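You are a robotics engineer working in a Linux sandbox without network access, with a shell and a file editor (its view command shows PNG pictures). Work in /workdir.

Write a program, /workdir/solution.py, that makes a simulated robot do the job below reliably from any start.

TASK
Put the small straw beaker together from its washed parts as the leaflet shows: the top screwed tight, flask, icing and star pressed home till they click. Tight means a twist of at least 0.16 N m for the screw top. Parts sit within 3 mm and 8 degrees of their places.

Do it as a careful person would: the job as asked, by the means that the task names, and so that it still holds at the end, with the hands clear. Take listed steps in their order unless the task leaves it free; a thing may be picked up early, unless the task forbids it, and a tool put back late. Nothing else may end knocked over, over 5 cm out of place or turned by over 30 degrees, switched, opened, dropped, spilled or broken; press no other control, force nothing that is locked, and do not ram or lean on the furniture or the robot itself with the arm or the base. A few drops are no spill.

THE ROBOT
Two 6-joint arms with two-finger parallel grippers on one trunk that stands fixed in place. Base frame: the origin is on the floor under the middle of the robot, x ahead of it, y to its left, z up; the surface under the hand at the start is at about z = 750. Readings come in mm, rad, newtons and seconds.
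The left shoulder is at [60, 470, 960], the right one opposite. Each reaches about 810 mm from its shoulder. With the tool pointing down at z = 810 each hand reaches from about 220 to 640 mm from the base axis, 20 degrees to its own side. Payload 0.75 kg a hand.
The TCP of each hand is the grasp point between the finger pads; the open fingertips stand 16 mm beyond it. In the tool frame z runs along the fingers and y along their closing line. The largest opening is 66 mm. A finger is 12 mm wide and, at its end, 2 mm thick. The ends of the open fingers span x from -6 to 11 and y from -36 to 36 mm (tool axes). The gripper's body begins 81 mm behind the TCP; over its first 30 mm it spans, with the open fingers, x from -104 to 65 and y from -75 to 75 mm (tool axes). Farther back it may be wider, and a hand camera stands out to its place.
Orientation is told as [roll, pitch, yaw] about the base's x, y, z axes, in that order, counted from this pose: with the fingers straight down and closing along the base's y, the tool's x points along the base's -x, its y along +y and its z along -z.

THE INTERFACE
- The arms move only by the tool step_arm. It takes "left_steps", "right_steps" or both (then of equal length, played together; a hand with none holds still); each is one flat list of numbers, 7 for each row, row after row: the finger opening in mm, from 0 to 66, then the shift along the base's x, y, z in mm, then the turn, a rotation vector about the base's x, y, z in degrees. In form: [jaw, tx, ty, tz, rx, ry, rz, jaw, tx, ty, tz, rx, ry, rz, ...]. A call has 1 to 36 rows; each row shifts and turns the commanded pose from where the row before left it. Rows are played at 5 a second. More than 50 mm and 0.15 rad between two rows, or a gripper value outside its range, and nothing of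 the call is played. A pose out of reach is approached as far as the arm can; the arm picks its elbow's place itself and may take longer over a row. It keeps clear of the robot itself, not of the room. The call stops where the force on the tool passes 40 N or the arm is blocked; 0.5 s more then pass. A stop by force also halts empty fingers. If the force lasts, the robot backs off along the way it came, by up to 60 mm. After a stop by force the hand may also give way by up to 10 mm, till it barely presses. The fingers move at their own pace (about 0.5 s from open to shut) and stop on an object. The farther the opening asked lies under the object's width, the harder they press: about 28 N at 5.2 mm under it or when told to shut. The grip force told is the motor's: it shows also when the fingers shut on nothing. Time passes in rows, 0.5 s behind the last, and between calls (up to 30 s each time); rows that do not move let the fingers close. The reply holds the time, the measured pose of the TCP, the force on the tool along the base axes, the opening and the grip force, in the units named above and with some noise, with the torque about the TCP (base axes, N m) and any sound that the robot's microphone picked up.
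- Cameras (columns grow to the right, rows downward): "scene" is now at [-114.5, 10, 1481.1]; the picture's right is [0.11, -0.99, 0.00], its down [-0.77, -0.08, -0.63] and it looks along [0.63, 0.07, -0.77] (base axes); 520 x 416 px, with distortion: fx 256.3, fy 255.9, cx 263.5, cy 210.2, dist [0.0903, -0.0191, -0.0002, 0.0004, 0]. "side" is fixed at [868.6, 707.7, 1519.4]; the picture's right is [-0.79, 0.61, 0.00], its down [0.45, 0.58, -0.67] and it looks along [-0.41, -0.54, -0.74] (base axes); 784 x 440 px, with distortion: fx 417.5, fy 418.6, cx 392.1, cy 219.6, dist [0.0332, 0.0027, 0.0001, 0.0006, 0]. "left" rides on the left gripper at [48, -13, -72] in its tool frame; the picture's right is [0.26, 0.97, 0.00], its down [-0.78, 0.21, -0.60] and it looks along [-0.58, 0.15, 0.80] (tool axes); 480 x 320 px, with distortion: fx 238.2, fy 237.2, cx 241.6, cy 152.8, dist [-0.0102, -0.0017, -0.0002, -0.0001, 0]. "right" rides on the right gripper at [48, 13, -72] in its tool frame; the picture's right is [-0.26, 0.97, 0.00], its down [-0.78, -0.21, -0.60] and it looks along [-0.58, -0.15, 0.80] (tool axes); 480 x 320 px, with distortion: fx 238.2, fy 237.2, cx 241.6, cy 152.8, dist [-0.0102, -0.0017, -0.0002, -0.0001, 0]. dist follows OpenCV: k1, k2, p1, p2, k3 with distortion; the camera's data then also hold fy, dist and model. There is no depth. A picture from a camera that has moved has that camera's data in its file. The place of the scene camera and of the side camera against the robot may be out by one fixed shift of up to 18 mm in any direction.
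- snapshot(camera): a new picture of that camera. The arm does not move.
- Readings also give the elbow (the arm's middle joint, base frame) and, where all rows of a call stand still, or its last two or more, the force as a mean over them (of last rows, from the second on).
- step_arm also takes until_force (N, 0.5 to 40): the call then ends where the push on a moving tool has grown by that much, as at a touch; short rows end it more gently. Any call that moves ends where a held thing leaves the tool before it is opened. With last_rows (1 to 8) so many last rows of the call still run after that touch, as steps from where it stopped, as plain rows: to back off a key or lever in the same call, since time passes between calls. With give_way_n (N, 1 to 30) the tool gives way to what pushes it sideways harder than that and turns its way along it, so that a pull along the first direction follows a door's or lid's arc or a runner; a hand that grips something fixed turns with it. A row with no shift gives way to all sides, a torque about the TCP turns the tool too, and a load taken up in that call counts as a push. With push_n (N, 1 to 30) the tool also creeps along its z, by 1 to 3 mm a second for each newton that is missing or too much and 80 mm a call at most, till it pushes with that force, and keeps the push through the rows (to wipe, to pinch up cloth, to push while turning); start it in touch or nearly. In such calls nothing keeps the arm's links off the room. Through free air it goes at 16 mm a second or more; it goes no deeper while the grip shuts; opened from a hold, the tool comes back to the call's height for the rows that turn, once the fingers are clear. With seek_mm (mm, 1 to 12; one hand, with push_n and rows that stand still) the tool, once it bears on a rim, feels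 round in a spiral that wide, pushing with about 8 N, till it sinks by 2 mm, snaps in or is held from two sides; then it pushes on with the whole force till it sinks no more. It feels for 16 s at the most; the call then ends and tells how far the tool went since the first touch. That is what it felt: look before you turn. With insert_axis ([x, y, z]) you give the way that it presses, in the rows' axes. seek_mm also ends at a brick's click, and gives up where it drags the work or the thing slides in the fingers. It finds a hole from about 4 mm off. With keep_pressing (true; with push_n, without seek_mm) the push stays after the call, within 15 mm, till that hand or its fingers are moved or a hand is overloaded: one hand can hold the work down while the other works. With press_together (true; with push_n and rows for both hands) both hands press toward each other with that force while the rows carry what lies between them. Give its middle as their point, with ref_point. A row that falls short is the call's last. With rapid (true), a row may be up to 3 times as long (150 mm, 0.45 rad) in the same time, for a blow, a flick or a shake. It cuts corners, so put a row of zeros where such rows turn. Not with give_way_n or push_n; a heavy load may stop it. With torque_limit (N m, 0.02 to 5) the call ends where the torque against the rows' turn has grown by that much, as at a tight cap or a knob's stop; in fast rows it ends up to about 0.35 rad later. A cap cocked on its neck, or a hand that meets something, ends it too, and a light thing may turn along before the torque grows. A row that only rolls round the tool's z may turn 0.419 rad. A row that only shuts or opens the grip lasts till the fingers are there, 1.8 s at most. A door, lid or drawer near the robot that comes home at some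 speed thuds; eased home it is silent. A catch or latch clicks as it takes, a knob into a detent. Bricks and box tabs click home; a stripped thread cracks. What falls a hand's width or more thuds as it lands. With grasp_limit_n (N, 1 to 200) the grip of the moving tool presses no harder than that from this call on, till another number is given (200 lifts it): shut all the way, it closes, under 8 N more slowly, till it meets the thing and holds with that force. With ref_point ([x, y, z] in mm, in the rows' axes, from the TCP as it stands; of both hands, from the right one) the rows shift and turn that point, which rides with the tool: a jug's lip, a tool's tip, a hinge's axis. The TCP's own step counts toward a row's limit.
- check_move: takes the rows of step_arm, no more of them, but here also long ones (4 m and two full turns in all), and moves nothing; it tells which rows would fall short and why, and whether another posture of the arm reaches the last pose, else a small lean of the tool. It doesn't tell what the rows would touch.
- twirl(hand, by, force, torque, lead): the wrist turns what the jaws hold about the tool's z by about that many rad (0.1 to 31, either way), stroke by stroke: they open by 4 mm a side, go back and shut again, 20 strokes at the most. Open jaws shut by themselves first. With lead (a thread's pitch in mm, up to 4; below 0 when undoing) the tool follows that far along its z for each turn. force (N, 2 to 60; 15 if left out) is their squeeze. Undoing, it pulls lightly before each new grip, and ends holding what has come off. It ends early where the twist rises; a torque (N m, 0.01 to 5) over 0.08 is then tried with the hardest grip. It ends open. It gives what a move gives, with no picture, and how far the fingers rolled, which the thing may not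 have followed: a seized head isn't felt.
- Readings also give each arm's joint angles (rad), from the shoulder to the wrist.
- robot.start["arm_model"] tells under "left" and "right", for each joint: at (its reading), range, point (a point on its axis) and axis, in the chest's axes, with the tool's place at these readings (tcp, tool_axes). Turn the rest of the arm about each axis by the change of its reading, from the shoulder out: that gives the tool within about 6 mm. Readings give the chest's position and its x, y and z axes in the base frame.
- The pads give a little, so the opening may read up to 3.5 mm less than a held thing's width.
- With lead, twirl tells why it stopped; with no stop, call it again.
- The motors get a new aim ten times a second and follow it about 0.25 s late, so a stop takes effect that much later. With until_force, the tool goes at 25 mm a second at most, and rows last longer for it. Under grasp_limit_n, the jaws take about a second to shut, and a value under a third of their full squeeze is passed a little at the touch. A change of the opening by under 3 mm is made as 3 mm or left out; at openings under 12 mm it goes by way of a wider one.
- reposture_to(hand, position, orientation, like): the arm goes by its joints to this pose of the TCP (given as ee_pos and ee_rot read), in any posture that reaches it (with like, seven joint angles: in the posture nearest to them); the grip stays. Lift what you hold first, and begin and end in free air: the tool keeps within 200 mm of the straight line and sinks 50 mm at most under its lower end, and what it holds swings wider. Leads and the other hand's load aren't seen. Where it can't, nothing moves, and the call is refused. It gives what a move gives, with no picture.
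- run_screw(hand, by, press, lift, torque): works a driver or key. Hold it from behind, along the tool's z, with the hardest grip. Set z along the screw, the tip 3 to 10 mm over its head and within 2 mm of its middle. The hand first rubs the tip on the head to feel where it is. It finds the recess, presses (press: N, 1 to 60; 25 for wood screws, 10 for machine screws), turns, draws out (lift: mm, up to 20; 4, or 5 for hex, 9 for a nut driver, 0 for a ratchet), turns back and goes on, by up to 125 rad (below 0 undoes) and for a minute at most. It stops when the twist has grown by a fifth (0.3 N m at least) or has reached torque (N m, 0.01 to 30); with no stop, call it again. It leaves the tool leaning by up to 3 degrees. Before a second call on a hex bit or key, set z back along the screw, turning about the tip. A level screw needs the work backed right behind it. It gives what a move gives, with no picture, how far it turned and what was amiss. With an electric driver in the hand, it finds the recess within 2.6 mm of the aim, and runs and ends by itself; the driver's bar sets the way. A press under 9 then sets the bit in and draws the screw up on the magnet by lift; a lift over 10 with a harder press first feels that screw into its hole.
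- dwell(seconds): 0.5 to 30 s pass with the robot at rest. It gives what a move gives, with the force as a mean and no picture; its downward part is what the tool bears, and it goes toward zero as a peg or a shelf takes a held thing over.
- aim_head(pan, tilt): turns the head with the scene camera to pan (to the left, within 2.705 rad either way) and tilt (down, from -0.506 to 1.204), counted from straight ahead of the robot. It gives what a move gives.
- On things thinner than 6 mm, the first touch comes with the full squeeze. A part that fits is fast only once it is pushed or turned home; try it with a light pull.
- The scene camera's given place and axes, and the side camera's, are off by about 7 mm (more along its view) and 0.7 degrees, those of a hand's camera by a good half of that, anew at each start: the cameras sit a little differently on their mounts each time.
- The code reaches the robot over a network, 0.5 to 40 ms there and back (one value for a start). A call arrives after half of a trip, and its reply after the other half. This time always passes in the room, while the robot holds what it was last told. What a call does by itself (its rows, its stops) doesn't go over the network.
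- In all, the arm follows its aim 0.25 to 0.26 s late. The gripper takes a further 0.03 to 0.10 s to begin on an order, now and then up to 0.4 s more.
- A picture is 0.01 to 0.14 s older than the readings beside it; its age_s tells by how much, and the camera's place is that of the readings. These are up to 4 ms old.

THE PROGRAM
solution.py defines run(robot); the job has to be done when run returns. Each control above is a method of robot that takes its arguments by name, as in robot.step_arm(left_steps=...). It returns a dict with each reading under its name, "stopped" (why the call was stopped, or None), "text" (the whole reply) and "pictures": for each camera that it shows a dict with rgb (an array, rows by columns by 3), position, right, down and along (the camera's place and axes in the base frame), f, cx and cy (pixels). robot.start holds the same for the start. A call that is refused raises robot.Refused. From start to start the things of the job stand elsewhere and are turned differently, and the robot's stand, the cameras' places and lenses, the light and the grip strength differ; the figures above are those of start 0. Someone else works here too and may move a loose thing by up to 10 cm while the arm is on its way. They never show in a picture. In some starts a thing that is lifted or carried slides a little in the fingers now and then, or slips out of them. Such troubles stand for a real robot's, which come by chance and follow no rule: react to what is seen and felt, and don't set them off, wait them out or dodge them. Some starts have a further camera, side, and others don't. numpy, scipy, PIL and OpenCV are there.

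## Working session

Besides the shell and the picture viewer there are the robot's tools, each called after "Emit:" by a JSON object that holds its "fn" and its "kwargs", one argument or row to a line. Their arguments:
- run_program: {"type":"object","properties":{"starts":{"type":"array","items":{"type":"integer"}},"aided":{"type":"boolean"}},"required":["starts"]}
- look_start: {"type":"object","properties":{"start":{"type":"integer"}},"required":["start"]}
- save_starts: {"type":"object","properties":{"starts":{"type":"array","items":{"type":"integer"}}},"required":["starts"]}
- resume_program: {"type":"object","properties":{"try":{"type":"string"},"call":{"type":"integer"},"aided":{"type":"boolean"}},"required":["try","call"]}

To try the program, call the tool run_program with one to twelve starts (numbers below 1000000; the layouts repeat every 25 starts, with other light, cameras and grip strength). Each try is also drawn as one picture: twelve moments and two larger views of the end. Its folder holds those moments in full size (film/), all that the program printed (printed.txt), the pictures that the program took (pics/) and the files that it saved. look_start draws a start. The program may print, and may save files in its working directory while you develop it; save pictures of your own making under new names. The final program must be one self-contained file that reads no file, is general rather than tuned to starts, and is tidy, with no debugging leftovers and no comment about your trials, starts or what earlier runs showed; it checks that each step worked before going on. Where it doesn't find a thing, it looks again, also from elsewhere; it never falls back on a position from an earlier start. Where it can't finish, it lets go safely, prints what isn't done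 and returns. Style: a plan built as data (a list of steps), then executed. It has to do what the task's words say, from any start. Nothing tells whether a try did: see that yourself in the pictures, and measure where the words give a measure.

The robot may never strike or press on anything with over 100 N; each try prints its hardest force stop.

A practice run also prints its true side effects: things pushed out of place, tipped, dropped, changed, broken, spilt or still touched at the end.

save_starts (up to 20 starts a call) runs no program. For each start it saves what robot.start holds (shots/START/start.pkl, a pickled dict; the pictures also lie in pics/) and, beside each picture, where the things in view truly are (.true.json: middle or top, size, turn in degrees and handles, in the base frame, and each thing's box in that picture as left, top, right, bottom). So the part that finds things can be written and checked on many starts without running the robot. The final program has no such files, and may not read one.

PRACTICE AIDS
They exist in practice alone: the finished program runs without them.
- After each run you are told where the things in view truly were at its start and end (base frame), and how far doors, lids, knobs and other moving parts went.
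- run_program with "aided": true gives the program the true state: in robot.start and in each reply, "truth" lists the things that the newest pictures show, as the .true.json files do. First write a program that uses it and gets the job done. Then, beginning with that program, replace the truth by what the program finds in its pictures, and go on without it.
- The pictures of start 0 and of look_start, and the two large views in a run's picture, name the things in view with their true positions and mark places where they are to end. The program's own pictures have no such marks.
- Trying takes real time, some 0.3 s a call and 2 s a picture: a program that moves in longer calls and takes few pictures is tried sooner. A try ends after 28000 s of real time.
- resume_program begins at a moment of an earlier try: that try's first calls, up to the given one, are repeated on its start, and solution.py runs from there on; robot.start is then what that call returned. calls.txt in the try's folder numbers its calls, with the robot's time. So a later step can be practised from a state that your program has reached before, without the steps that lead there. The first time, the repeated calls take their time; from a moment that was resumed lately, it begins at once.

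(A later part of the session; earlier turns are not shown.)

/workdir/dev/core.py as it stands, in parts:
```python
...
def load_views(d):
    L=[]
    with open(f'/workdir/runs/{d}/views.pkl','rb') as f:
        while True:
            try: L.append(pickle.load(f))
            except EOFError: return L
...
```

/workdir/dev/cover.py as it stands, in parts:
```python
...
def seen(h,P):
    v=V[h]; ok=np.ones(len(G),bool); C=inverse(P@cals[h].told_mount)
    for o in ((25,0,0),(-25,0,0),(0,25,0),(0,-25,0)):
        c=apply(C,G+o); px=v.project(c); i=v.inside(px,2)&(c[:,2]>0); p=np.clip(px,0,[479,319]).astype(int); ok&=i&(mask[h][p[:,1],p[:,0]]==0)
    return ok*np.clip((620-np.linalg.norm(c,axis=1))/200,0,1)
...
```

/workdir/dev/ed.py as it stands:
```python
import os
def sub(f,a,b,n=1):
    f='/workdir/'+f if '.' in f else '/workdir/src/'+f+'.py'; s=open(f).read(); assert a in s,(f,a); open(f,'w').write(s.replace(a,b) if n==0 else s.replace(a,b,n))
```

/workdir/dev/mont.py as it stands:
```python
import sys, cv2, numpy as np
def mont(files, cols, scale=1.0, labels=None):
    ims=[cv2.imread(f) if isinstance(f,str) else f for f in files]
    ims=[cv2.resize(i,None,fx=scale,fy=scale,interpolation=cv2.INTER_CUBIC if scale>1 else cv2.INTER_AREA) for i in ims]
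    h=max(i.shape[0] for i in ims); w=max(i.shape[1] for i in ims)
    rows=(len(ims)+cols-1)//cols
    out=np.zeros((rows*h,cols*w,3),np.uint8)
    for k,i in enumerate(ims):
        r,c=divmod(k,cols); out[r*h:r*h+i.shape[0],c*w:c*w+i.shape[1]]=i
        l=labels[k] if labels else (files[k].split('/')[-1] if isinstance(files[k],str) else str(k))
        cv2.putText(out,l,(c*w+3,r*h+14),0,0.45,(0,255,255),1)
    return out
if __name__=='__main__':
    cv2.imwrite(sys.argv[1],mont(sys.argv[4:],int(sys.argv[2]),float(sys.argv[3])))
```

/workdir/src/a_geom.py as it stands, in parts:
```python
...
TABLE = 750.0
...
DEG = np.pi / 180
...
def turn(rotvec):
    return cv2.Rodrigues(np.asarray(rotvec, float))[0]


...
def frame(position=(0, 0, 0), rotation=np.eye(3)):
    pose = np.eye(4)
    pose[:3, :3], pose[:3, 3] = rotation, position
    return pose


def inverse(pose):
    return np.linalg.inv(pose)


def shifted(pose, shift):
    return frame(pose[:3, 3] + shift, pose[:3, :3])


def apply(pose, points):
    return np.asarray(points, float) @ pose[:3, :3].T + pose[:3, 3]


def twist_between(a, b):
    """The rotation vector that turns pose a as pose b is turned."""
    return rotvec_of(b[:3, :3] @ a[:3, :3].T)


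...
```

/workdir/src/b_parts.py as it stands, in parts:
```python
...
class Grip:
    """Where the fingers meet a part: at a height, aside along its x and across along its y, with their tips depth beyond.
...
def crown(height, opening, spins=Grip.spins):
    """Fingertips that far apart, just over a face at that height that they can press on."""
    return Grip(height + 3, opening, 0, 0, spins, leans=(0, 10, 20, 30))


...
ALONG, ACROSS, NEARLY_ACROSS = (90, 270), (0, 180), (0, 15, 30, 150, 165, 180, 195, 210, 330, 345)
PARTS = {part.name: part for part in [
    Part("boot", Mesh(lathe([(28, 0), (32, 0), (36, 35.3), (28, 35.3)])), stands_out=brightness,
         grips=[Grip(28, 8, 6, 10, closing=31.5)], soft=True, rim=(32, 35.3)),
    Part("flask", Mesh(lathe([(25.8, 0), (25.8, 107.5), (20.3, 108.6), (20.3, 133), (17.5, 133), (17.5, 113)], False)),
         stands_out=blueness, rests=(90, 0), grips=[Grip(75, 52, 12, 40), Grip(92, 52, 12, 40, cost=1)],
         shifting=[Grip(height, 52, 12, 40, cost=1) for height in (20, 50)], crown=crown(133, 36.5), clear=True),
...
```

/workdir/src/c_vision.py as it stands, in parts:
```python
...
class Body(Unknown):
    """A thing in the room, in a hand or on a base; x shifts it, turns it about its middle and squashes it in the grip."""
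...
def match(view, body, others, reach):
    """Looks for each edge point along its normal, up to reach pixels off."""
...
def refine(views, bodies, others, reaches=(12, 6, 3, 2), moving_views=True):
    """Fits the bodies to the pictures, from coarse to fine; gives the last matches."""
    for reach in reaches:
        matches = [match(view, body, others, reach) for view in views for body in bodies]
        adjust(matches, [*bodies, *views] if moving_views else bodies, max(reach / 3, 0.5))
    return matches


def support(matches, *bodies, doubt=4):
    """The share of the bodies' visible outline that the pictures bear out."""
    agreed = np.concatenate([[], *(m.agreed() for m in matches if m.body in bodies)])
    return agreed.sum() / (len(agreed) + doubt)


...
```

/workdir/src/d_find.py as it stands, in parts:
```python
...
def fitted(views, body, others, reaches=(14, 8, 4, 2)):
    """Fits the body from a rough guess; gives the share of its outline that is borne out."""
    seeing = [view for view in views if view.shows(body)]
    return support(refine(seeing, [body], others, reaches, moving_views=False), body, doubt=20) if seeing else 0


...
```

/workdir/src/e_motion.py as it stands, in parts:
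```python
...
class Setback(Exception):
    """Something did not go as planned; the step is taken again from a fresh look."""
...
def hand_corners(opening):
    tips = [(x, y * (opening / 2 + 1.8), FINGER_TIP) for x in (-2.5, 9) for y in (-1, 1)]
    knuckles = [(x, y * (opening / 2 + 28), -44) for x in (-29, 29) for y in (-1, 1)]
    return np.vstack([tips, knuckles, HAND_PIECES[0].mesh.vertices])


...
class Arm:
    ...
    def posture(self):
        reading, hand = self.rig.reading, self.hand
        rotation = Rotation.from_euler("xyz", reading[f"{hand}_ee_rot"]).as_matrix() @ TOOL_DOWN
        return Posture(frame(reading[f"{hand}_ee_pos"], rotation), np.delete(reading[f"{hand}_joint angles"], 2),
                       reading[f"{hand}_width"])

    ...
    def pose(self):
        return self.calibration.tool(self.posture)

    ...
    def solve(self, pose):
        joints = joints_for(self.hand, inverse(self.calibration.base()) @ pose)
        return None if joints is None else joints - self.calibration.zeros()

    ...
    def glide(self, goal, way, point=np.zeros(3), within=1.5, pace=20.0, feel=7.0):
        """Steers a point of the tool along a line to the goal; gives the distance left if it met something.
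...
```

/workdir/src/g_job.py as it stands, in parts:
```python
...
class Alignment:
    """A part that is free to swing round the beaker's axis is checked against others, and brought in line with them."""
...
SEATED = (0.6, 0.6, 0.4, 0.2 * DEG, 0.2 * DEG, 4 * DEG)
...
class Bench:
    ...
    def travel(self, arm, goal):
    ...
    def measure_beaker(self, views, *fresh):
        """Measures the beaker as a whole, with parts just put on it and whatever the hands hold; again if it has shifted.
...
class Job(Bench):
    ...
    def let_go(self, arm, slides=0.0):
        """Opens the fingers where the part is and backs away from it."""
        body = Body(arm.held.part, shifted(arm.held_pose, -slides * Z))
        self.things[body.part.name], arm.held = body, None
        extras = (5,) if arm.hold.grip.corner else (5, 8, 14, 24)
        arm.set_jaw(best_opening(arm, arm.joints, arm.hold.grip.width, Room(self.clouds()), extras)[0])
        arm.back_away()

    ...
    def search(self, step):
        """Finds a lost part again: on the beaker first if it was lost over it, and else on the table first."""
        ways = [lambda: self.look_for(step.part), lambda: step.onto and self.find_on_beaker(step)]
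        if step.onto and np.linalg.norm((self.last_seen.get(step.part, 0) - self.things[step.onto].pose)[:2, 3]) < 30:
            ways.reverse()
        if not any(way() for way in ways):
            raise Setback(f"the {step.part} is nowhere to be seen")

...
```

Emit:
{"fn": "run_program", "kwargs": {
  "starts": [436,3],
  "aided": true
}}

```text
start 436: the program ran to its end; ended at 367 s after 303 calls; force stops 0; side effects: none; picture: runs/067_start436/film.png
truly, at the start (base frame, mm): striped boot middle [430.0, 114.0, 767.0], turned 22.0 degrees; grip band middle [283.0, 301.0, 766.0], turned -19.0 degrees; handle collar middle [336.0, -18.0, 782.0], turned 36.0 degrees; fruit sieve middle [693.0, 484.0, 801.0], turned -149.0 degrees; seal ring middle [441.0, -13.0, 774.0], turned -104.0 degrees; straw middle [478.0, -217.0, 828.0], turned -104.0 degrees; carrying loop middle [419.0, -104.0, 774.0], turned -104.0 degrees; small flask middle [592.0, 257.0, 776.0], turned 24.0 degrees; screw top middle [527.0, 442.0, 770.0], turned -139.0 degrees; icing dome middle [397.0, 327.0, 759.0], turned -132.0 degrees; small star cap middle [701.0, -221.0, 757.0], turned -30.0 degrees; drying board middle [457.0, -114.0, 791.0], turned -104.0 degrees
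truly, at the end (base frame, mm): striped boot middle [430.0, 114.0, 767.0], turned 22.0 degrees; grip band middle [283.0, 301.0, 766.0], turned -19.0 degrees; handle collar middle [336.0, -18.0, 782.0], turned 36.0 degrees; fruit sieve middle [693.0, 484.0, 801.0], turned -149.0 degrees; seal ring middle [441.0, -13.0, 774.0], turned -104.0 degrees; straw middle [478.0, -217.0, 828.0], turned -104.0 degrees; carrying loop middle [307.0, -286.0, 752.0], turned 70.0 degrees; small flask middle [592.0, 257.0, 776.0], turned 24.0 degrees; screw top middle [527.0, 442.0, 770.0], turned -139.0 degrees; icing dome middle [397.0, 327.0, 759.0], turned -132.0 degrees; small star cap middle [701.0, -221.0, 757.0], turned -30.0 degrees; drying board middle [457.0, -114.0, 791.0], turned -104.0 degrees

start 3: the program ran to its end; ended at 346 s after 277 calls; force stops 0; side effects: none; picture: runs/067_start3/film.png
truly, at the start (base frame, mm): striped boot middle [483.0, 243.0, 767.0], turned 169.0 degrees; grip band middle [367.0, 336.0, 766.0], turned -96.0 degrees; handle collar middle [658.0, -155.0, 765.0], turned 42.0 degrees; fruit sieve middle [561.0, 403.0, 801.0], turned 17.0 degrees; seal ring middle [501.0, -79.0, 774.0], turned -88.0 degrees; straw middle [594.0, -266.0, 828.0], turned -88.0 degrees; carrying loop middle [505.0, -173.0, 774.0], turned -88.0 degrees; small flask middle [371.0, 174.0, 776.0], turned -115.0 degrees; screw top middle [557.0, 99.0, 770.0], turned 160.0 degrees; icing dome middle [578.0, 294.0, 759.0], turned 70.0 degrees; small star cap middle [347.0, -37.0, 757.0], turned -48.0 degrees; drying board middle [545.0, -173.0, 791.0], turned -88.0 degrees
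truly, at the end (base frame, mm): striped boot middle [483.0, 243.0, 767.0], turned 169.0 degrees; grip band middle [367.0, 336.0, 766.0], turned -96.0 degrees; handle collar middle [658.0, -155.0, 765.0], turned 42.0 degrees; fruit sieve middle [561.0, 403.0, 801.0], turned 17.0 degrees; seal ring middle [501.0, -79.0, 774.0], turned -88.0 degrees; straw middle [594.0, -266.0, 828.0], turned -88.0 degrees; carrying loop middle [364.0, -279.0, 752.0], turned 29.0 degrees; small flask middle [371.0, 174.0, 776.0], turned -115.0 degrees; screw top middle [557.0, 99.0, 770.0], turned 160.0 degrees; icing dome middle [578.0, 294.0, 759.0], turned 70.0 degrees; small star cap middle [347.0, -37.0, 757.0], turned -48.0 degrees; drying board middle [545.0, -173.0, 791.0], turned -88.0 degrees
```

```bash
cd /workdir; for d in runs/067*; do echo $d; grep -E "pick loop|shut|lifted|SETBACK|>>|m0.* loop" $d/notes.txt | cut -c1-170; done
```

```text
runs/067_start3
94   m015 0.87 loop at [ 509.9 -152.   772.8] tilt 0.4 d [ 0.2 -1.1  0.1] [ 0.4 -0.7 -0.3] sq 0.00 true-est [-6.   3.  -0.7] tilt 0
94 pick loop peg right lean 0 spin 180 depth 1.4
104  shut 29.4 force 9.3 at (np.float64(-1.5649149132620839), array([ 1.13842054, -0.14309173, -0.00272556]))
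108  lifted w 29.4
108   m017 0.96 loop at [ 506.6 -151.5  812.5] tilt 0.8 d [-0. -0.  0.] [ 0. -0. -0.] sq -0.00 true-est [-3.8  0.4  0.1] tilt 1
112   m018 0.95 loop at [ 347.5 -148.1  801.4] tilt 0.9 d [-0. -0.  0.] [-0.  0.  0.] sq 0.00 true-est [-4.3  0.8 -0.1] tilt 1
128   m019 0.83 loop at [ 341.6 -148.3  750.4] tilt 0.4 d [0.2 1.7 0.2] [0.4 0.  0.3] sq 0.00 true-est [-4.6  0.1 -0.3] tilt 0
128 pick loop end right lean 0 spin 90 depth 1.4
143  shut 2.0 force 17.8 at (np.float64(-0.9340725102009985), array([-1.04174988, -1.42024494, -0.00629102]))
147  lifted w 2.0
147   m021 0.15 loop at [ 342.6 -150.8  793.1] tilt 33.7 d [-0.1 -1.7  0.5] [-0.8  0.1 -1.4] sq 0.17 true-est [-1.8  5.2  1.2] tilt 0
156   m022 0.16 loop at [ 307.  -159.5  799.5] tilt 11.0 d [-0.2 -0.8  0.6] [-0.6  0.7 -1.4] sq 0.23 true-est [-5.1  4.  -1.6] tilt 0
180   m023 0.78 loop at [ 307.1 -153.3  749.6] tilt 0.8 d [-3.9  4.2 -0.5] [-0.5  0.6 -0.7] sq 0.00 true-est [-4.7  0.6  0.4] tilt 0
180 pick loop lim1 right lean 0 spin 0 depth 1.4
194  shut 21.8 force 2.1 at (np.float64(1.329240963013539), array([-1.81936345, -2.21247604,  0.02458762]))
198  lifted w 21.8
198   m025 0.94 loop at [ 305.1 -155.1  790.1] tilt 2.4 d [-0.1 -0.   0.3] [-0.1 -0.4 -0.1] sq 0.26 true-est [-4.4  1.9  1.9] tilt 1
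202   m026 0.93 loop at [ 352.9 -288.8  796.6] tilt 5.7 d [-0.1 -0.2  0.9] [-1.4 -1.3 -0.3] sq 0.25 true-est [-4.5  2.   4.3] tilt 2
215   m027 0.78 loop at [ 350.3 -291.8  749.5] tilt 0.5 d [-0.  -0.4 -0.6] [-0.5 -0.1 -0.2] sq 0.00 true-est [-4.2  1.9  0.5] tilt 0
215 pick loop lim2 right lean 0 spin 0 depth 1.4
228  shut 18.8 force 3.5 at (np.float64(-0.5395352744636158), array([ 0.30385543,  0.62524634, -0.00291094]))
232  lifted w 18.8
232   m029 0.93 loop at [ 347.9 -293.7  788. ] tilt 4.2 d [ 0.  -0.4  1.7] [-3.1 -2.9 -0.3] sq 0.35 true-est [-3.8  1.1  3.5] tilt 1
234   m030 0.94 loop at [ 350.5 -293.5  794.8] tilt 3.0 d [-0.1 -0.1  0.5] [-0.8 -0.7 -0.2] sq 0.35 true-est [-5.2  1.5  4.9] tilt 5
249   m031 0.82 loop at [ 349.6 -291.   749.5] tilt 0.7 d [ 0.   0.3 -0.3] [-0.3 -0.6 -0.7] sq -0.00 true-est [-4.5  2.3  0.2] tilt 0
249 pick loop pos28 right lean 0 spin 0 depth 1.4
263  shut 27.7 force 0.6 at (np.float64(-0.6157156654829508), array([-1.04729791, -1.40346565, -0.00276881]))
267  lifted w 27.7
267   m033 0.39 loop at [ 346.8 -290.5  762.3] tilt 24.9 d [2.  0.2 2. ] [ 1.2 -1.4 -2.2] sq 0.18 true-est [  0.3   0.7 -22.2] tilt 0
275   m034 0.12 loop at [ 349.8 -265.1  814.8] tilt 21.5 d [-0.6  0.5  0. ] [-1.6 -1.5  3.5] sq 0.08 true-est [ -2.6   0.9 -56. ] tilt 0
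294   m035 0.07 loop at [ 349.7 -267.8  750. ] tilt 0.1 d [-1.1  0.6  0. ] [ 0.1  0.  -1.9] sq -0.00 true-est [-5.1  1.3 -0.1] tilt 0
294 pick loop pos27 right lean 0 spin 0 depth 1.4
309  shut 26.7 force 0.7 at (np.float64(-1.2833495333330458), array([-1.23940369e-01,  8.53974042e-01,  5.20233452e-05]))
313  lifted w 26.7
313   m037 0.23 loop at [ 349.3 -288.8  767.3] tilt 24.8 d [2.1 0.  1.1] [ 1.  -0.  -0.5] sq 0.21 true-est [ -3.3  -0.9 -27.2] tilt 0
321   m038 0.00 loop at [ 317.7 -192.9  797.4] tilt 1.0 d [-0.  -0.1  0. ] [ 0.3 -0.  -0.5] sq -0.02 true-est [  34.3 -106.9  -47.6] tilt 0
339   m039 0.00 loop at [ 319.3 -191.1  750. ] tilt 0.0 d [ 0.1 -0.5 -0. ] [-0.  -0.   0.4] sq 0.00 true-est [ 3.290e+01 -1.088e+02 -1.000e-01] tilt 0
339 SETBACK AttributeError("'NoneType' object has no attribute 'pose'")
runs/067_start436
92   m015 0.80 loop at [421.6 -81.3 772.7] tilt 0.9 d [-0.4 -0.   0.5] [ 0.8 -1.   0.1] sq -0.00 true-est [ 3.2  0.6 -0.6] tilt 0
92 pick loop peg right lean 0 spin 180 depth 1.4
103  shut 29.4 force 9.5 at (np.float64(-0.9632440538759528), array([0.87050137, 0.82874539, 0.01115037]))
108  lifted w 29.4
108   m017 0.95 loop at [423.3 -82.  815.8] tilt 1.1 d [ 0.   0.  -0.1] [-0.  0. -0.] sq 0.00 true-est [ 2.3  2.1 -1.3] tilt 1
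112   m018 0.94 loop at [ 303.6 -273.2  801.7] tilt 0.9 d [ 0.1  0.  -0.1] [0.1 0.1 0. ] sq 0.01 true-est [ 2.4  3.2 -1.9] tilt 0
128   m019 0.75 loop at [ 299.5 -275.7  751. ] tilt 0.4 d [-0.6  0.4  0.9] [ 0.2 -0.3  0.4] sq 0.00 true-est [ 2.7  2.7 -1. ] tilt 0
128 pick loop end right lean 0 spin 90 depth 1.4
141  shut 1.8 force 16.7 at (np.float64(0.5596978554648182), array([-3.58497406, -2.75394305, -0.01812547]))
146  lifted w 2.1
146   m021 0.67 loop at [ 302.3 -273.3  790.2] tilt 3.9 d [-0.3  0.   0.9] [5.3 1.9 2. ] sq 0.36 true-est [3.4 2.1 3.2] tilt 0
156   m022 0.65 loop at [ 277.  -299.2  793.5] tilt 2.1 d [-0.  -0.1 -0. ] [ 0.4 -0.4  0. ] sq 0.34 true-est [2.1 2.8 6.9] tilt 5
175   m023 0.81 loop at [ 275.  -299.2  749.7] tilt 1.4 d [-0.7  0.1 -0. ] [-1.2 -0.7 -2.3] sq -0.00 true-est [ 2.   3.2 -0.1] tilt 0
175 pick loop lim1 right lean 0 spin 0 depth 1.4
188  shut 23.4 force 1.3 at (np.float64(0.8362415036732475), array([ 0.79894393,  0.97195101, -0.00731544]))
192  lifted w 23.4
192   m025 0.84 loop at [ 272.6 -301.4  791.5] tilt 1.6 d [-0.   0.   0.1] [ 0.1 -0.1  0. ] sq 0.22 true-est [2.4 2.6 0. ] tilt 1
194   m026 0.94 loop at [ 280.8 -313.4  797.2] tilt 1.4 d [ 0.   0.  -0.1] [0. 0. 0.] sq 0.21 true-est [2.4 2.6 0.4] tilt 1
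206   m027 0.81 loop at [ 279.6 -311.5  750.1] tilt 0.8 d [-0.9  0.3  0.3] [-0.2 -0.8 -0.2] sq -0.00 true-est [ 2.6  1.5 -0.4] tilt 0
206 pick loop lim2 right lean 0 spin 0 depth 1.4
221  shut 21.0 force 2.1 at (np.float64(-0.06966173001850504), array([0.32326867, 0.01402305, 0.00265883]))
225  lifted w 21.0
225   m029 0.92 loop at [ 277.8 -313.8  791.7] tilt 4.5 d [-0.1 -0.2  0.8] [ 1.  -1.1 -0.3] sq 0.29 true-est [1.7 2.5 1.2] tilt 0
228   m030 0.94 loop at [ 288.2 -321.7  799.1] tilt 3.0 d [ 0.   0.1 -0.2] [-0.1  0.2  0.1] sq 0.29 true-est [2.2 2.3 0.3] tilt 4
241   m031 0.78 loop at [ 287.6 -319.6  749.7] tilt 0.9 d [-0.5  0.7 -0. ] [ 0.4 -0.7  0.4] sq -0.00 true-est [ 2.5  1.8 -0.1] tilt 0
241 pick loop pos28 right lean 0 spin 0 depth 1.4
251  shut 28.2 force 0.9 at (np.float64(-0.2019737339765094), array([ 0.0309801 , -0.64521753, -0.00286387]))
255  lifted w 27.9
255   m033 0.12 loop at [ 285.3 -314.4  788.6] tilt 12.7 d [ 0.1  0.1 -0.4] [ 0.1 -0.5  1.5] sq -0.06 true-est [  2.7  -1.5 -44. ] tilt 0
262   m034 0.13 loop at [ 278.4 -310.9  796.5] tilt 4.6 d [-0.2  0.   0.1] [2.3 0.  0.6] sq -0.01 true-est [  2.1   1.4 -46.8] tilt 0
281   m035 0.17 loop at [ 276.3 -309.5  750. ] tilt 0.0 d [-1.9  0.8 -0. ] [-0.  -0.  -7.3] sq -0.00 true-est [ 8.6 13.1 -0.1] tilt 0
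281 pick loop pos27 right lean 0 spin 0 depth 1.4
294  shut 26.7 force 1.1 at (np.float64(-0.22167974676543237), array([ 4.14015531e-01, -1.19399614e-02,  3.79307958e-04]))
299  lifted w 26.4
299   m037 0.16 loop at [ 292.5 -311.4  779.1] tilt 10.8 d [2.4 1.1 1.2] [ 0.9  1.3 -0. ] sq 0.10 true-est [  5.3   3.7 -33.7] tilt 0
307   m038 0.12 loop at [ 293.3 -306.8  769.1] tilt 35.6 d [ 0.4 -0.4 -0.2] [ 1.4  0.4 -1.8] sq -0.05 true-est [ -1.8   9.5 -32.7] tilt 0
324   m039 0.18 loop at [ 276.1 -309.5  750. ] tilt 0.1 d [-3.5 -0.  -0. ] [ 0.1 -0.  -5.7] sq -0.00 true-est [ 8.  13.6 -0.1] tilt 0
324 pick loop pos285 right lean 0 spin 0 depth 1.4
338  shut 28.8 force 0.7 at (np.float64(0.09745317361502924), array([-2.19746391e+00, -5.30714310e-01, -2.11832545e-03]))
343  lifted w 28.5
343   m041 0.26 loop at [ 294.9 -309.5  767.1] tilt 25.0 d [3.  0.1 1.4] [ 1.6  0.1 -0.2] sq 0.20 true-est [  6.    3.5 -26.9] tilt 0
351   m042 0.12 loop at [ 292.3 -304.7  776.4] tilt 36.8 d [ 0.3 -0.  -0.4] [ 1.2 -0.3 -0.7] sq -0.04 true-est [  0.1   8.1 -40.3] tilt 0
```

```bash
cd /workdir; cat > dev/t13.py <<'EOF'
from core import *
import sys
L=load_views(sys.argv[1]); last=None
for k,(h,P,o,t) in enumerate(L):
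    row=tuple(t.get(n,{}).get('yaw') for n in ('boot','flask','band','collar','top','straw','loop','icing','star'))
    if o['t']>float(sys.argv[2]) and row!=last: print(k,round(o['t']),h,dict(zip('boot flask band collar top straw loop icing star'.split(),row)), t['collar']['centre'], t['collar']['tilt'])
    last=row
EOF
cd dev; python t13.py 063_start437 1020 | head -30; awk '$1>1225 && $1<1262' ../runs/063_start437/notes.txt | cut -c1-150 | tail -42
```

```text
97 1061 left {'boot': 170.0, 'flask': 147.0, 'band': -73.0, 'collar': -178.0, 'top': 141.0, 'straw': -44.0, 'loop': -178.0, 'icing': -164.0, 'star': -75.0} [296.0, -65.0, 837.0] 0
104 1133 right {'boot': 170.0, 'flask': 147.0, 'band': -73.0, 'collar': -178.0, 'top': 141.0, 'straw': -44.0, 'loop': -178.0, 'icing': -180.0, 'star': -75.0} [296.0, -65.0, 837.0] 0
107 1175 left {'boot': 170.0, 'flask': 147.0, 'band': -72.0, 'collar': -177.0, 'top': 141.0, 'straw': -43.0, 'loop': 168.0, 'icing': -180.0, 'star': -75.0} [296.0, -65.0, 837.0] 0
110 1203 right {'boot': 170.0, 'flask': 147.0, 'band': -72.0, 'collar': -177.0, 'top': 141.0, 'straw': -43.0, 'loop': 168.0, 'icing': -180.0, 'star': -76.0} [296.0, -65.0, 837.0] 0
111 1216 left {'boot': 170.0, 'flask': 147.0, 'band': -72.0, 'collar': -177.0, 'top': 141.0, 'straw': -43.0, 'loop': 168.0, 'icing': -180.0, 'star': -178.0} [296.0, -65.0, 837.0] 0
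114 1251 right {'boot': 170.0, 'flask': 147.0, 'band': -72.0, 'collar': -177.0, 'top': 141.0, 'straw': -47.0, 'loop': 168.0, 'icing': -180.0, 'star': 161.0} [298.0, -65.0, 837.0] 0
120 1298 left {'boot': 170.0, 'flask': 147.0, 'band': -72.0, 'collar': -177.0, 'top': 141.0, 'straw': -47.0, 'loop': 164.0, 'icing': -180.0, 'star': 161.0} [298.0, -66.0, 837.0] 0
128 1351 left {'boot': 170.0, 'flask': 146.0, 'band': -73.0, 'collar': 168.0, 'top': 140.0, 'straw': -48.0, 'loop': 164.0, 'icing': 180.0, 'star': 160.0} [297.0, -66.0, 837.0] 0
136 1404 left {'boot': 164.0, 'flask': 140.0, 'band': -79.0, 'collar': 163.0, 'top': 135.0, 'straw': -54.0, 'loop': 158.0, 'icing': 174.0, 'star': 154.0} [298.0, -68.0, 837.0] 0
144 1458 left {'boot': 158.0, 'flask': 135.0, 'band': -84.0, 'collar': 157.0, 'top': 129.0, 'straw': -59.0, 'loop': 153.0, 'icing': 168.0, 'star': 148.0} [298.0, -69.0, 837.0] 1
152 1513 left {'boot': 153.0, 'flask': 130.0, 'band': -89.0, 'collar': 152.0, 'top': 124.0, 'straw': -64.0, 'loop': 149.0, 'icing': 163.0, 'star': 144.0} [298.0, -72.0, 837.0] 0
160 1568 left {'boot': 148.0, 'flask': 124.0, 'band': -94.0, 'collar': 147.0, 'top': 119.0, 'straw': -69.0, 'loop': 144.0, 'icing': 158.0, 'star': 138.0} [298.0, -74.0, 837.0] 1
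168 1623 left {'boot': 143.0, 'flask': 119.0, 'band': -99.0, 'collar': 141.0, 'top': 113.0, 'straw': -75.0, 'loop': 139.0, 'icing': 152.0, 'star': 133.0} [298.0, -75.0, 837.0] 1
176 1676 left {'boot': 139.0, 'flask': 115.0, 'band': -103.0, 'collar': 137.0, 'top': 109.0, 'straw': -78.0, 'loop': 135.0, 'icing': 149.0, 'star': 129.0} [298.0, -77.0, 837.0] 0
1228    glide ahead -0.1 off [0.1 0.1 0. ] twist 0.0 push 1.2
1228    glide ahead 6.9 off [0.1 0.1 0. ] twist 0.0 push 1.2
1229    glide ahead 5.4 off [ 0.3 -0.2  0. ] twist 0.0 push 1.5
1229    glide ahead 3.6 off [ 0.7 -0.1  0. ] twist 0.0 push 1.5
1230    glide ahead 1.0 off [ 1.  -0.3  0. ] twist 0.0 push 1.1
1231    glide ahead 0.3 off [ 1.7 -0.4  0. ] twist 0.8 push 1.7
1232    glide ahead 0.0 off [ 1.5 -0.3  0. ] twist 0.7 push 1.2
1232    glide ahead 0.2 off [-1.3  0.7  0. ] twist 0.0 push 0.6
1233    glide ahead 0.4 off [-2.3  1.1  0. ] twist 0.0 push 0.4
1234    glide ahead 0.4 off [-2.2  0.8  0. ] twist 0.0 push -0.5
1234    glide ahead 0.4 off [-0.5 -0.3  0. ] twist 0.0 push -0.8
1234  star attempt: 16.4 of 20.0 left; [-0.5 -0.3  0. ]
1234    glide ahead 17.4 off [-0.5 -0.3  0. ] twist 0.0 push -0.8
1235    glide ahead 13.6 off [-0.1 -0.5  0. ] twist 0.0 push 1.2
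1236    glide ahead 9.8 off [ 0.2 -0.2  0. ] twist 0.0 push -0.1
1237    glide ahead 7.2 off [ 2.3 -0.9  0. ] twist 0.0 push 1.9
1237    glide ahead 2.4 off [1.2 0.3 0. ] twist 0.0 push 1.1
1238    glide ahead 1.9 off [1.1 0.1 0. ] twist 0.0 push 1.5
1239    glide ahead 1.8 off [ 0.7 -0.8  0. ] twist 0.0 push 3.1
1240    glide ahead 1.8 off [ 0.7 -0.7  0. ] twist 0.0 push 2.2
1241    met at 2.1 push 5.0 free 1.1
1241  hop attempt 0: 2.1
1242    press 3 left 0.6 off [-0.4 -1.1  0. ] force [-0.7 -0.2  6.7]
1243    press 6 left 0.4 off [ 0.3 -1.2  0. ] force [-1.4  0.1 11.3]
1244    press 9 left 0.3 off [-0.1 -0.9  0. ] force [-0.8  1.2 13.9]
1244   >> heard: snap
1244    press 12 left -0.5 off [ 0.  -0.7  0. ] force [ 0.4  2.2 14.1]
1246    glide ahead 22.0 off [ 0.  0. -0.] twist 0.0 push 0.9
1247    glide ahead 12.4 off [ 0.5 -0.6  1.4] twist 0.8 push 0.7
1248    glide ahead 4.4 off [ 0.4  0.  -0.5] twist 0.0 push 1.2
1249    glide ahead 2.3 off [ 0.5 -0.3  0.4] twist 0.0 push 1.0
1250    glide ahead 0.4 off [-0.1 -0.5  1.8] twist 0.0 push 1.2
1251   m116 0.88 star at [300.8 -66.6 925. ] tilt 1.2 d [ 0.1  0.3 -1.7] [-0.6  0.7 -4.1] sq -0.00 true-est [-2.2  1.1 -0.8] tilt 0
1251   m116 0.70 boot at [299.4 -66.9 752.3] tilt 0.4 d [ 2.5 -3.8  2.3] [-0.1  0.4  0. ] sq 0.00 true-est [-0.5  1.9 -2.9] tilt 0
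1251   m116 0.82 icing at [300.7 -66.3 908. ] tilt 0.4 d [0.2 0.2 0.2] [ 0.  -0.   0.3] sq -0.00 true-est [-1.7  1.3 -1.8] tilt 0
1251   parts flask 0.74 [ 0.1 -0.3 -0. ] band 0.80 [-0.3  0.8  0.1] collar 0.85 [-0.2  0.4 -0.1] sieve 0.00 [0. 0. 0.] seal 0.00 [0. 0. 0.] top 0.76 [
1251   m116 0.89 star at [300.8 -66.5 925. ] tilt 1.1 d [ 0.1  0.3 -1.7] [-0.5  0.7 -4.2] sq 0.00 true-est [-2.2  1.1 -0.8] tilt 0
1251   m116 0.70 boot at [299.4 -66.9 752.3] tilt 0.4 d [0.1 0.  2.3] [-0.1  0.4  0. ] sq 0.00 true-est [-0.5  1.9 -2.9] tilt 0
1251   m116 0.82 icing at [300.7 -66.3 908. ] tilt 0.4 d [0.2 0.2 0.3] [ 0.  -0.   0.2] sq -0.00 true-est [-1.7  1.3 -1.8] tilt 0
1251   parts flask 0.74 [ 0.1 -0.3 -0. ] band 0.80 [-0.3  0.8  0.1] collar 0.84 [-0.2  0.4 -0.1] sieve 0.00 [0. 0. 0.] seal 0.00 [0. 0. 0.] top 0.77 [
1251 misfit star [-1.7  0.4  0.7 15. ] support 0.89
1251 == align_loop call 1155 cpu 170 real 2909
```

```bash
cd /workdir; grep -n -B22 -A10 "blocked" runs/063_start241/notes.txt | cut -c1-200 | head -70; grep -l "other arm" runs/0[4-6]*/notes.txt runs/0[4-6]*/printed.txt
```

```text
149-277   m028 0.38 flask at [301.  -74.7 799. ] tilt 0.5 d [ 0.3  0.  -0.2] [-1.2 -0.  -1.3] sq 0.00 true-est [ -2.5 -19.5  -7.5] tilt 22
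150-277   m028 0.62 boot at [302.2 -75.9 749.9] tilt 0.1 d [ 0.2  0.5 -0.1] [ 0.  -0.1  0. ] sq 0.00 true-est [ 0.8 -1.1 -0.6] tilt 0
151-277   m028 0.37 flask at [301.  -66.  797.8] tilt 10.5 d [-0.1  0.1 -0. ] [-1.2 -0.4 -0.7] sq 0.00 true-est [ -1.1 -16.   -5.2] tilt 22
152-277   m028 0.36 flask at [300.6 -65.  797.9] tilt 11.0 d [ 0.3 -0.2 -0.2] [0.5 0.5 0. ] sq -0.00 true-est [ -0.9 -16.4  -5.2] tilt 22
153-277   m028 0.65 boot at [302.6 -76.3 749.8] tilt 0.2 d [ 0.3 -0.4 -0.2] [-0.  -0.2  0. ] sq 0.00 true-est [ 0.5 -0.7 -0.5] tilt 0
154-277   m028 0.44 flask at [ 293.4 -109.7  800. ] tilt 26.2 d [0.7 0.1 0.5] [-0.2 -2.  -0.2] sq -0.00 true-est [ -1.6 -13.1  -1.6] tilt 22
155-277   m028 0.44 flask at [ 292.9 -109.4  799.2] tilt 26.3 d [ 0.7 -0.5  0.4] [-0.2 -0.  -0.8] sq -0.00 true-est [ -1.1 -13.4  -0.9] tilt 22
156-277   m028 0.62 boot at [302.3 -77.2 750.9] tilt 0.4 d [-0.4 -1.   0.9] [ 0.2 -0.3  0. ] sq 0.00 true-est [ 0.8  0.3 -1.5] tilt 0
157-277    glide ahead 10.0 off [ 9.2 32.1  0. ] twist 26.3 push 0.5
158-282    glide ahead 12.8 off [4.6 9.8 0. ] twist 13.4 push 0.1
159-283    glide ahead 12.7 off [1.3 3.6 0. ] twist 6.7 push -0.9
160-284    glide ahead 4.2 off [-1.8 -0.4  0. ] twist 3.1 push -0.5
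161-285    glide ahead 4.3 off [-6.5 -3.1  0. ] twist 1.6 push 0.5
162-285    glide ahead 2.6 off [-7.3 -3.3  0. ] twist 1.5 push 2.4
163-286    glide ahead 2.2 off [-9.6 -3.7  0. ] twist 1.2 push 2.1
164-287    glide ahead 3.0 off [-10.8  -5.8   0. ] twist 1.1 push 0.9
165-288    glide ahead 3.1 off [-11.7  -6.2   0. ] twist 1.7 push 1.4
166-288    glide ahead 2.5 off [-11.9  -5.6   0. ] twist 1.6 push 0.6
167-289    glide ahead 2.5 off [-12.1  -5.4   0. ] twist 1.7 push 2.2
168-290    glide ahead 2.5 off [-12.2  -5.2   0. ] twist 1.7 push 2.0
169-290    glide ahead 2.7 off [-12.6  -4.4   0. ] twist 1.7 push 2.6
170-291    glide ahead 2.7 off [-12.8  -4.5   0. ] twist 1.7 push 1.7
171:292   >> stopped in row 1 (left hand): the arm was blocked (hand on the other arm); the commanded pose is now the measured one
172:292 SETBACK flask: the left arm was stopped: stopped in row 1 (left hand): the arm was blocked (hand on the other arm); the commanded pose is now the measured one
173-292 == setback153 call 153 cpu 226 real 870
174-292    glide ahead 14.0 off [0. 0. 0.] twist 0.0 push -3.1
175-292    glide ahead 5.9 off [-0.9  0.2  0. ] twist 0.0 push 1.0
176-293    glide ahead 3.1 off [-0.9  0.3  0. ] twist 0.0 push 1.7
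177-294    glide ahead 3.2 off [ 0. -1.  0.] twist 0.8 push 1.0
178-295    glide ahead 1.5 off [-0.6  0.1  0. ] twist 0.0 push 0.6
179-296    glide ahead 1.3 off [-1.   0.6  0. ] twist 0.0 push 0.2
180-296    glide ahead 1.2 off [-0.5 -0.1  0. ] twist 0.0 push 1.8
181-297    glide ahead 0.9 off [-0.6  0.1  0. ] twist 0.0 push 1.0
182-298    glide ahead 0.8 off [-0.3 -0.4  0. ] twist 0.0 push 1.8
runs/054_start225/notes.txt
runs/063_start241/notes.txt
runs/063_start241/printed.txt
```

```bash
cd /workdir; sed -n 88,148p runs/063_start241/notes.txt | cut -c1-190 | grep -v "glide ahead"; sed -n 183,300p runs/063_start241/notes.txt | cut -c1-190 | grep -v "glide ahead" | head -50; python dev/mont.py view/a.png 3 0.65 $(ls runs/063_start241/m02[4-8]*flask.jpg | head -6)
```

```text
204  shut 48.8 force 28.0 at (np.float64(0.38509009759719814), array([-1.83415041e-01, -8.19184934e-02, -1.00851155e-05]))
210   m022 0.80 flask at [477.7 275.6 814.5] tilt 90.3 d [-1.9  0.3  0.4] [ 0.1  0.8 -0.7] sq 0.00 true-est [-7.  -3.8  3.9] tilt 91
217   m023 0.81 flask at [328.4 550.6 796.4] tilt 0.6 d [-0.  0.  0.] [0.4 0.  0. ] sq 0.00 true-est [  6.1 -10.  -10.9] tilt 1
221    met at 12.4 push 17.3 free 1.7
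228 pick flask left cost 1.4 direct True lean 20 open 66.0 tool z [ 0.16 -0.29 -0.94] q [ -27.    3.  136.   24.   44. -110.]
240   m024 0.43 flask at [333.6 550.1 760.5] tilt 1.0 d [ 2.1  0.8 -0.6] [-1.  -1.6 -2.2] sq 0.00 true-est [  4.5 -10.5 -10. ] tilt 0
250  shut 50.9 force 28.2 at (np.float64(-0.3237346651691293), array([ 0.27345625,  0.93939641, -0.1555156 ]))
254   m025 0.43 flask at [316.8 574.2 810.1] tilt 21.8 d [-0.2 -0.   0.1] [-0.2 -0.7 -0.2] sq 0.00 true-est [  6.2 -14.  -13.8] tilt 0
321   m031 0.53 flask at [299.1 -76.6 801.5] tilt 0.4 d [ 0.7 -0.4  0.4] [ 0.2  0.3 -0.2] sq 0.00 true-est [  4.5 -12.1  -4. ] tilt 5
321   m031 0.73 boot at [302.9 -75.  749.1] tilt 0.1 d [ 0.7  2.2 -0.9] [0.  0.1 0. ] sq -0.00 true-est [ 0.  -2.   0.2] tilt 0
321   m031 0.46 flask at [290.  -38.4 819.4] tilt 30.5 d [ 0.1 -0.1 -0.3] [-0.6 -1.1 -0.1] sq -0.00 true-est [  5.4 -18.  -12.7] tilt 5
321   m031 0.43 flask at [289.7 -38.5 819.2] tilt 30.2 d [0.2 0.1 0. ] [ 0.7 -0.2  0.2] sq -0.00 true-est [  5.4 -18.2 -12.7] tilt 5
321   m031 0.74 boot at [302.9 -75.8 750.8] tilt 0.1 d [-0.  -0.8  0.8] [ 0.1 -0.1  0. ] sq 0.00 true-est [ 0.1 -1.2 -1.5] tilt 0
321   m031 0.71 flask at [302.2 -84.2 796.5] tilt 3.6 d [-0.  -0.4  0.2] [-0.1 -1.3  1.5] sq 0.00 true-est [ 3.1 -8.8  1.2] tilt 5
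321   m031 0.56 flask at [300.8 -83.8 796.8] tilt 3.5 d [ 0.5 -0.8 -0.6] [ 0.3  0.1 -0.2] sq 0.00 true-est [ 4.1 -9.2  0.8] tilt 5
321   m031 0.72 boot at [302.3 -74.6 749.4] tilt 0.2 d [-0.6  1.1 -0.6] [0.1 0.2 0. ] sq 0.00 true-est [ 0.7 -2.4 -0.1] tilt 0
339  flask attempt: 25.7 of 30.3 left; [1.2 0.7 0. ]
343    met at 15.8 push 9.0 free -0.2
343  hop attempt 0: 15.8
343   truth boot [303.0, -75.0, 768.0] 0° [750.0, 786.0]; flask [305.0, -82.0, 836.0] 8° [766.0, 906.0]
350    met at 16.6 push 4.9 free -0.2
350  hop attempt 1: 16.6
350   truth boot [306.0, -77.0, 768.0] 1° [750.0, 786.0]; flask [308.0, -85.0, 837.0] 8° [767.0, 907.0]
372    met at 11.6 push 7.5 free -0.5
372  hop attempt 2: 11.6
372   truth boot [302.0, -77.0, 768.0] 0° [750.0, 785.0]; flask [304.0, -83.0, 832.0] 6° [762.0, 902.0]
384    met at 6.9 push 9.6 free -0.1
384  hop attempt 3: 6.9
384    press 3 left 6.6 off [0.4 1.5 0. ] force [ 0.2 -0.9 10.3]
385    press 6 left 6.3 off [-0.1  1.9  0. ] force [ 0.8 -2.  11.7]
386    press 9 left 1.7 off [0.1 2.  0. ] force [-0.3 -0.7  7.8]
387    press 12 left 1.7 off [ 1.6 -2.6  0. ] force [-1.6  6.3  9.7]
387    press 15 left 2.1 off [ 1.7 -2.7  0. ] force [-3.2  7.2 13.8]
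388    press 18 left 2.1 off [ 1.9 -2.5  0. ] force [-1.2  3.6 18.4]
389    press 21 left 2.1 off [ 1.4 -1.2  0. ] force [-3.2  7.7 18.9]
390    press 24 left 2.1 off [ 0.9 -1.3  0. ] force [-3.6  8.3 20.5]
390    press 27 left -0.2 off [ 0.7 -0.9  0. ] force [-1.7  3.4 25.1]
391    press 30 left -0.5 off [ 0.6 -0.6  0. ] force [-1.4  5.1 23.4]
392    press 33 left -0.7 off [ 0.8 -1.   0. ] force [-3.6  8.8 24.5]
392    press 36 left -1.2 off [ 0.9 -1.3  0. ] force [ 0.1 -0.8 25.2]
393   >> heard: snap
```

View /workdir/view/a.png

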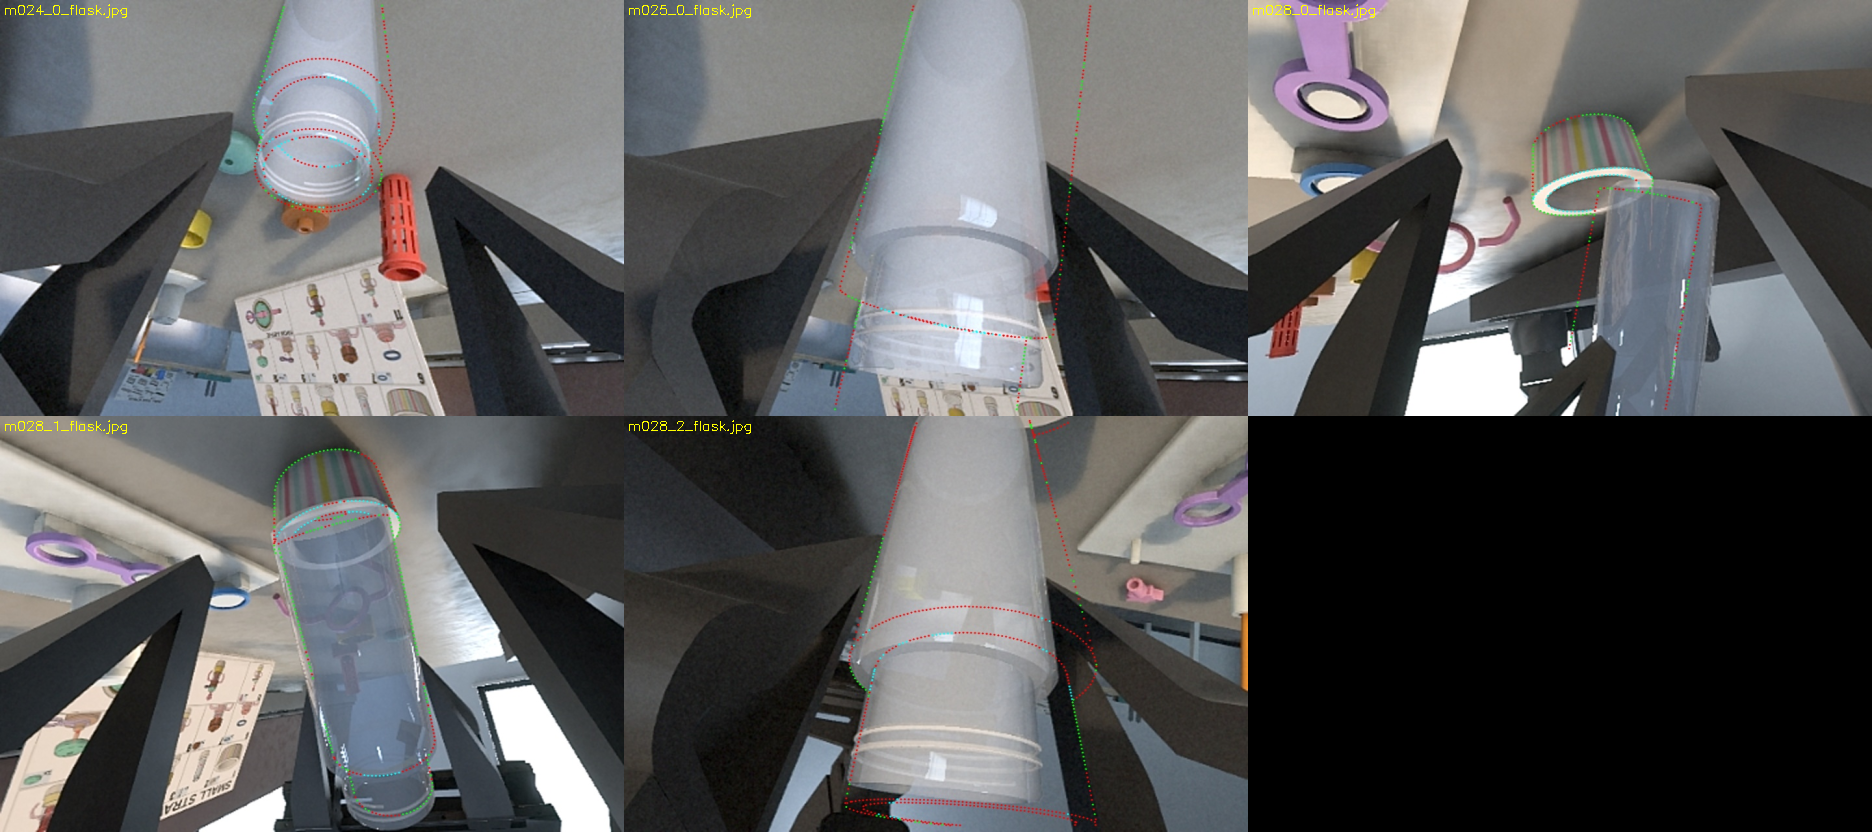

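```bash
cd /workdir; cat > dev/t14.py <<'EOF'
import re,glob,collections
R=collections.defaultdict(list)
for f in glob.glob('/workdir/runs/0[56]*/notes.txt'):
    L=open(f).read().split('\n')
    for i,l in enumerate(L):
        m=re.match(r'\d+  (\w+) attempt: ',l)
        if m and m.group(1)!='pinch':
            j=i-1
            while 'glide' in L[j] or 'met at' in L[j] or '>>' in L[j]: j-=1
            t=re.search(r'twist ([\d.]+)',L[j+1])
            if t: R[m.group(1)].append(float(t.group(1)))
for k,v in R.items(): print(k,len(v),sorted(v)[-8:])
EOF
python dev/t14.py
```

```text
flask 13 [0.0, 0.8, 1.2, 1.5, 1.6, 2.9, 3.1, 3.5]
band 14 [0.0, 0.0, 0.0, 0.0, 0.0, 1.0, 1.6, 2.0]
collar 14 [0.0, 0.0, 0.7, 0.9, 1.0, 1.1, 1.1, 2.0]
sieve 12 [0.0, 0.0, 0.0, 0.7, 0.9, 1.0, 1.2, 1.6]
seal 12 [0.0, 1.0, 1.6, 1.8, 1.8, 2.0, 2.8, 4.7]
top 16 [0.7, 0.8, 1.1, 1.1, 1.5, 1.7, 2.5, 3.0]
straw 11 [1.1, 1.4, 3.9, 4.2, 5.3, 5.4, 6.2, 6.7]
loop 10 [0.0, 0.8, 0.8, 1.0, 1.0, 1.1, 1.8, 3.3]
icing 10 [0.0, 0.0, 0.0, 0.9, 1.0, 1.1, 1.2, 1.5]
star 10 [1.9, 2.0, 2.1, 2.3, 3.0, 5.1, 6.6, 21.9]
```

```bash
cd /workdir/dev; cat > e1.py <<'EOF'
from ed import sub
# a part set down rests on the table
sub('g_job','''        part, fingers = (apply(arm.pose, points)[:, 2].min() for points in (arm.load, hand_corners(arm.posture.width)))
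        self.let_go(arm, max(part - fingers, 0))
''','''        self.let_go(arm, apply(arm.pose, arm.load)[:, 2].min() - TABLE)
''')
sub('g_job','''        slips = itertools.product(range(-36, 37, 12), (0, 5, -4))
''','''        slips = itertools.product(range(-36, 37, 12), (0, 5, -4, 10, -9))
''')
sub('g_job','''                best = max(best, (support(refine(views, [guess], []), guess), guess), key=lambda pair: pair[0])
''','''                merit = support(refine(views, [guess], []), guess) - abs(swivel) / 300
                best = max(best, (merit, guess), key=lambda pair: pair[0])
''')
sub('g_job','''            if best[0] > 0.75:
                break
        arm.held = best[1]''','''            if best[0] > 0.75 - abs(swivel) / 300:
                break
        arm.held = best[1]''')
sub('g_job','''            foot, seated = arm.held.pose[:3, 3], place @ inverse(arm.held.pose)
''','''            foot, seated = arm.held.pose[:3, 3], place @ inverse(arm.held.pose)
            if np.linalg.norm(twist_between(arm.pose, seated)) > ASKEW:
                self.travel(arm, arm.solve(shifted(seated, rise * Z)))
                arm.glide(shifted(seated, rise * Z), -Z, foot, within=2)
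                continue
''')
sub('g_job','''HOPS = 4
''','''HOPS = 4
ASKEW = 10 * DEG
''')
# alignment: the collar is the reference
sub('g_job','''finish="click", in_line=("loop",)),
    Alignment("loop", ("star",)),
    Alignment("collar", ("loop", "star")),
''','''finish="click", in_line=("collar",)),
    Alignment("star", ("collar",)),
    Alignment("loop", ("collar", "star")),
''')
sub('g_job','''        """Measures the finished beaker from two sides, wherever the step's part may have swung to."""
        point, part = self.things["top"].centre, PARTS[step.part]
''','''        """Measures the finished beaker from two sides, wherever the step's parts may have swung to."""
        point, names = self.things["top"].centre, (step.part, *step.in_line)
''')
sub('g_job','''        guesses = [Body(part, self.things[step.part].pose @ frame(rotation=turn(angle * Z)), SEATED)
                   for angle in np.arange(0, part.symmetry - 0.1, 15 * DEG)]
        self.things[step.part] = max(guesses, key=lambda guess: fitted(views, guess, self.things.values()))
        if self.measure_beaker(views)[step.part] < 0.4:
            raise Setback(f"the {step.part} is not seen on the beaker")
''','''        for name in names:
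            guesses = [Body(PARTS[name], self.things[name].pose @ frame(rotation=turn(angle * Z)), SEATED)
                       for angle in np.arange(0, PARTS[name].symmetry - 0.1, 15 * DEG)]
            self.things[name] = max(guesses, key=lambda guess: fitted(views, guess, self.things.values()))
        faintest = min(names, key=(seen := self.measure_beaker(views)).get)
        if seen[faintest] < 0.4:
            raise Setback(f"the {faintest} is not seen on the beaker")
''')
sub('b_parts','''         ends=[Grip(height, 8.4, 10, 6, spins, side * aside, cost=cost) for side in (-1, 1)
               for height, aside, spins, cost in ((-6.5, 56.2, ACROSS, 0), (-29, 61.6, ACROSS, 0),
                                                  (-29, 61.6, NEARLY_ACROSS, 2))],
''','')
sub('b_parts','''crown=crown(55.6, 19, ALONG),
''','''crown=crown(55.6, 19, ALONG),
         ends=[Grip(42, 10.6, 10, 8, ACROSS)],
''')
# the loop off its peg
sub('b_parts','''Grip(2.6, 30, 1.4, 10, ACROSS, aside=48, cost=2)],
''','''Grip(2.6, 30, 1.4, 1, ACROSS, aside=48, thin=True, cost=8)],
''')
sub('b_parts','''         grips=[Grip(126, 7, 5, 8), Grip(126, 7, 2, 8, cost=1), Grip(126, 7, 0, 8, cost=3)],
         shifting=[Grip(height, 7, depth, 8, leans=range(60, 121, 10), cost=3 - depth) for height in (15, 40, 65, 90)
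                   for depth in (2, 0)]),''','''         grips=[Grip(126, 7, 5, 8), Grip(126, 7, 2, 8, cost=1), Grip(126, 7, 0, 8, cost=3)],
         shifting=[Grip(height, 7, depth, 8, leans=range(60, 121, 10), thin=True, cost=3 - depth)
                   for height in (15, 40, 65, 90) for depth in (2, 0)]),''')
EOF
python e1.py; cd ..; grep -n "Part(\"loop\"" -A5 src/b_parts.py
```

```text
150:    Part("loop", Mesh(ring(10, 15, 0, 4.2), ring(11, 15, 0, 4.2, (48, 0)), box((12, -5, 0.01), (35.5, 5, 4.19))),
151-         chroma((135, 90, 190)), symmetry=2 * np.pi, crown=crown(4.2, 23, ACROSS), soft=True,
152-         grips=[Grip(2.1, 30, 4, 10, ACROSS, aside=48), Grip(2.6, 30, 1.4, 1, ACROSS, aside=48, thin=True, cost=8)],
153-         ends=[Grip(2.1, 30, 8, 5, NEARLY_ACROSS, aside=48)]),
154-    Part("icing", icing_mesh(), chroma((110, 190, 175)), rests=(0, 180), symmetry=np.pi / 4,
155-         grips=[Grip(5.5, 52, 3.5, 40), Grip(6.2, 52, 2.4, 40, cost=1), Grip(6.6, 52, 1.2, 40, cost=3)], crown=crown(17.2, 16)),
```

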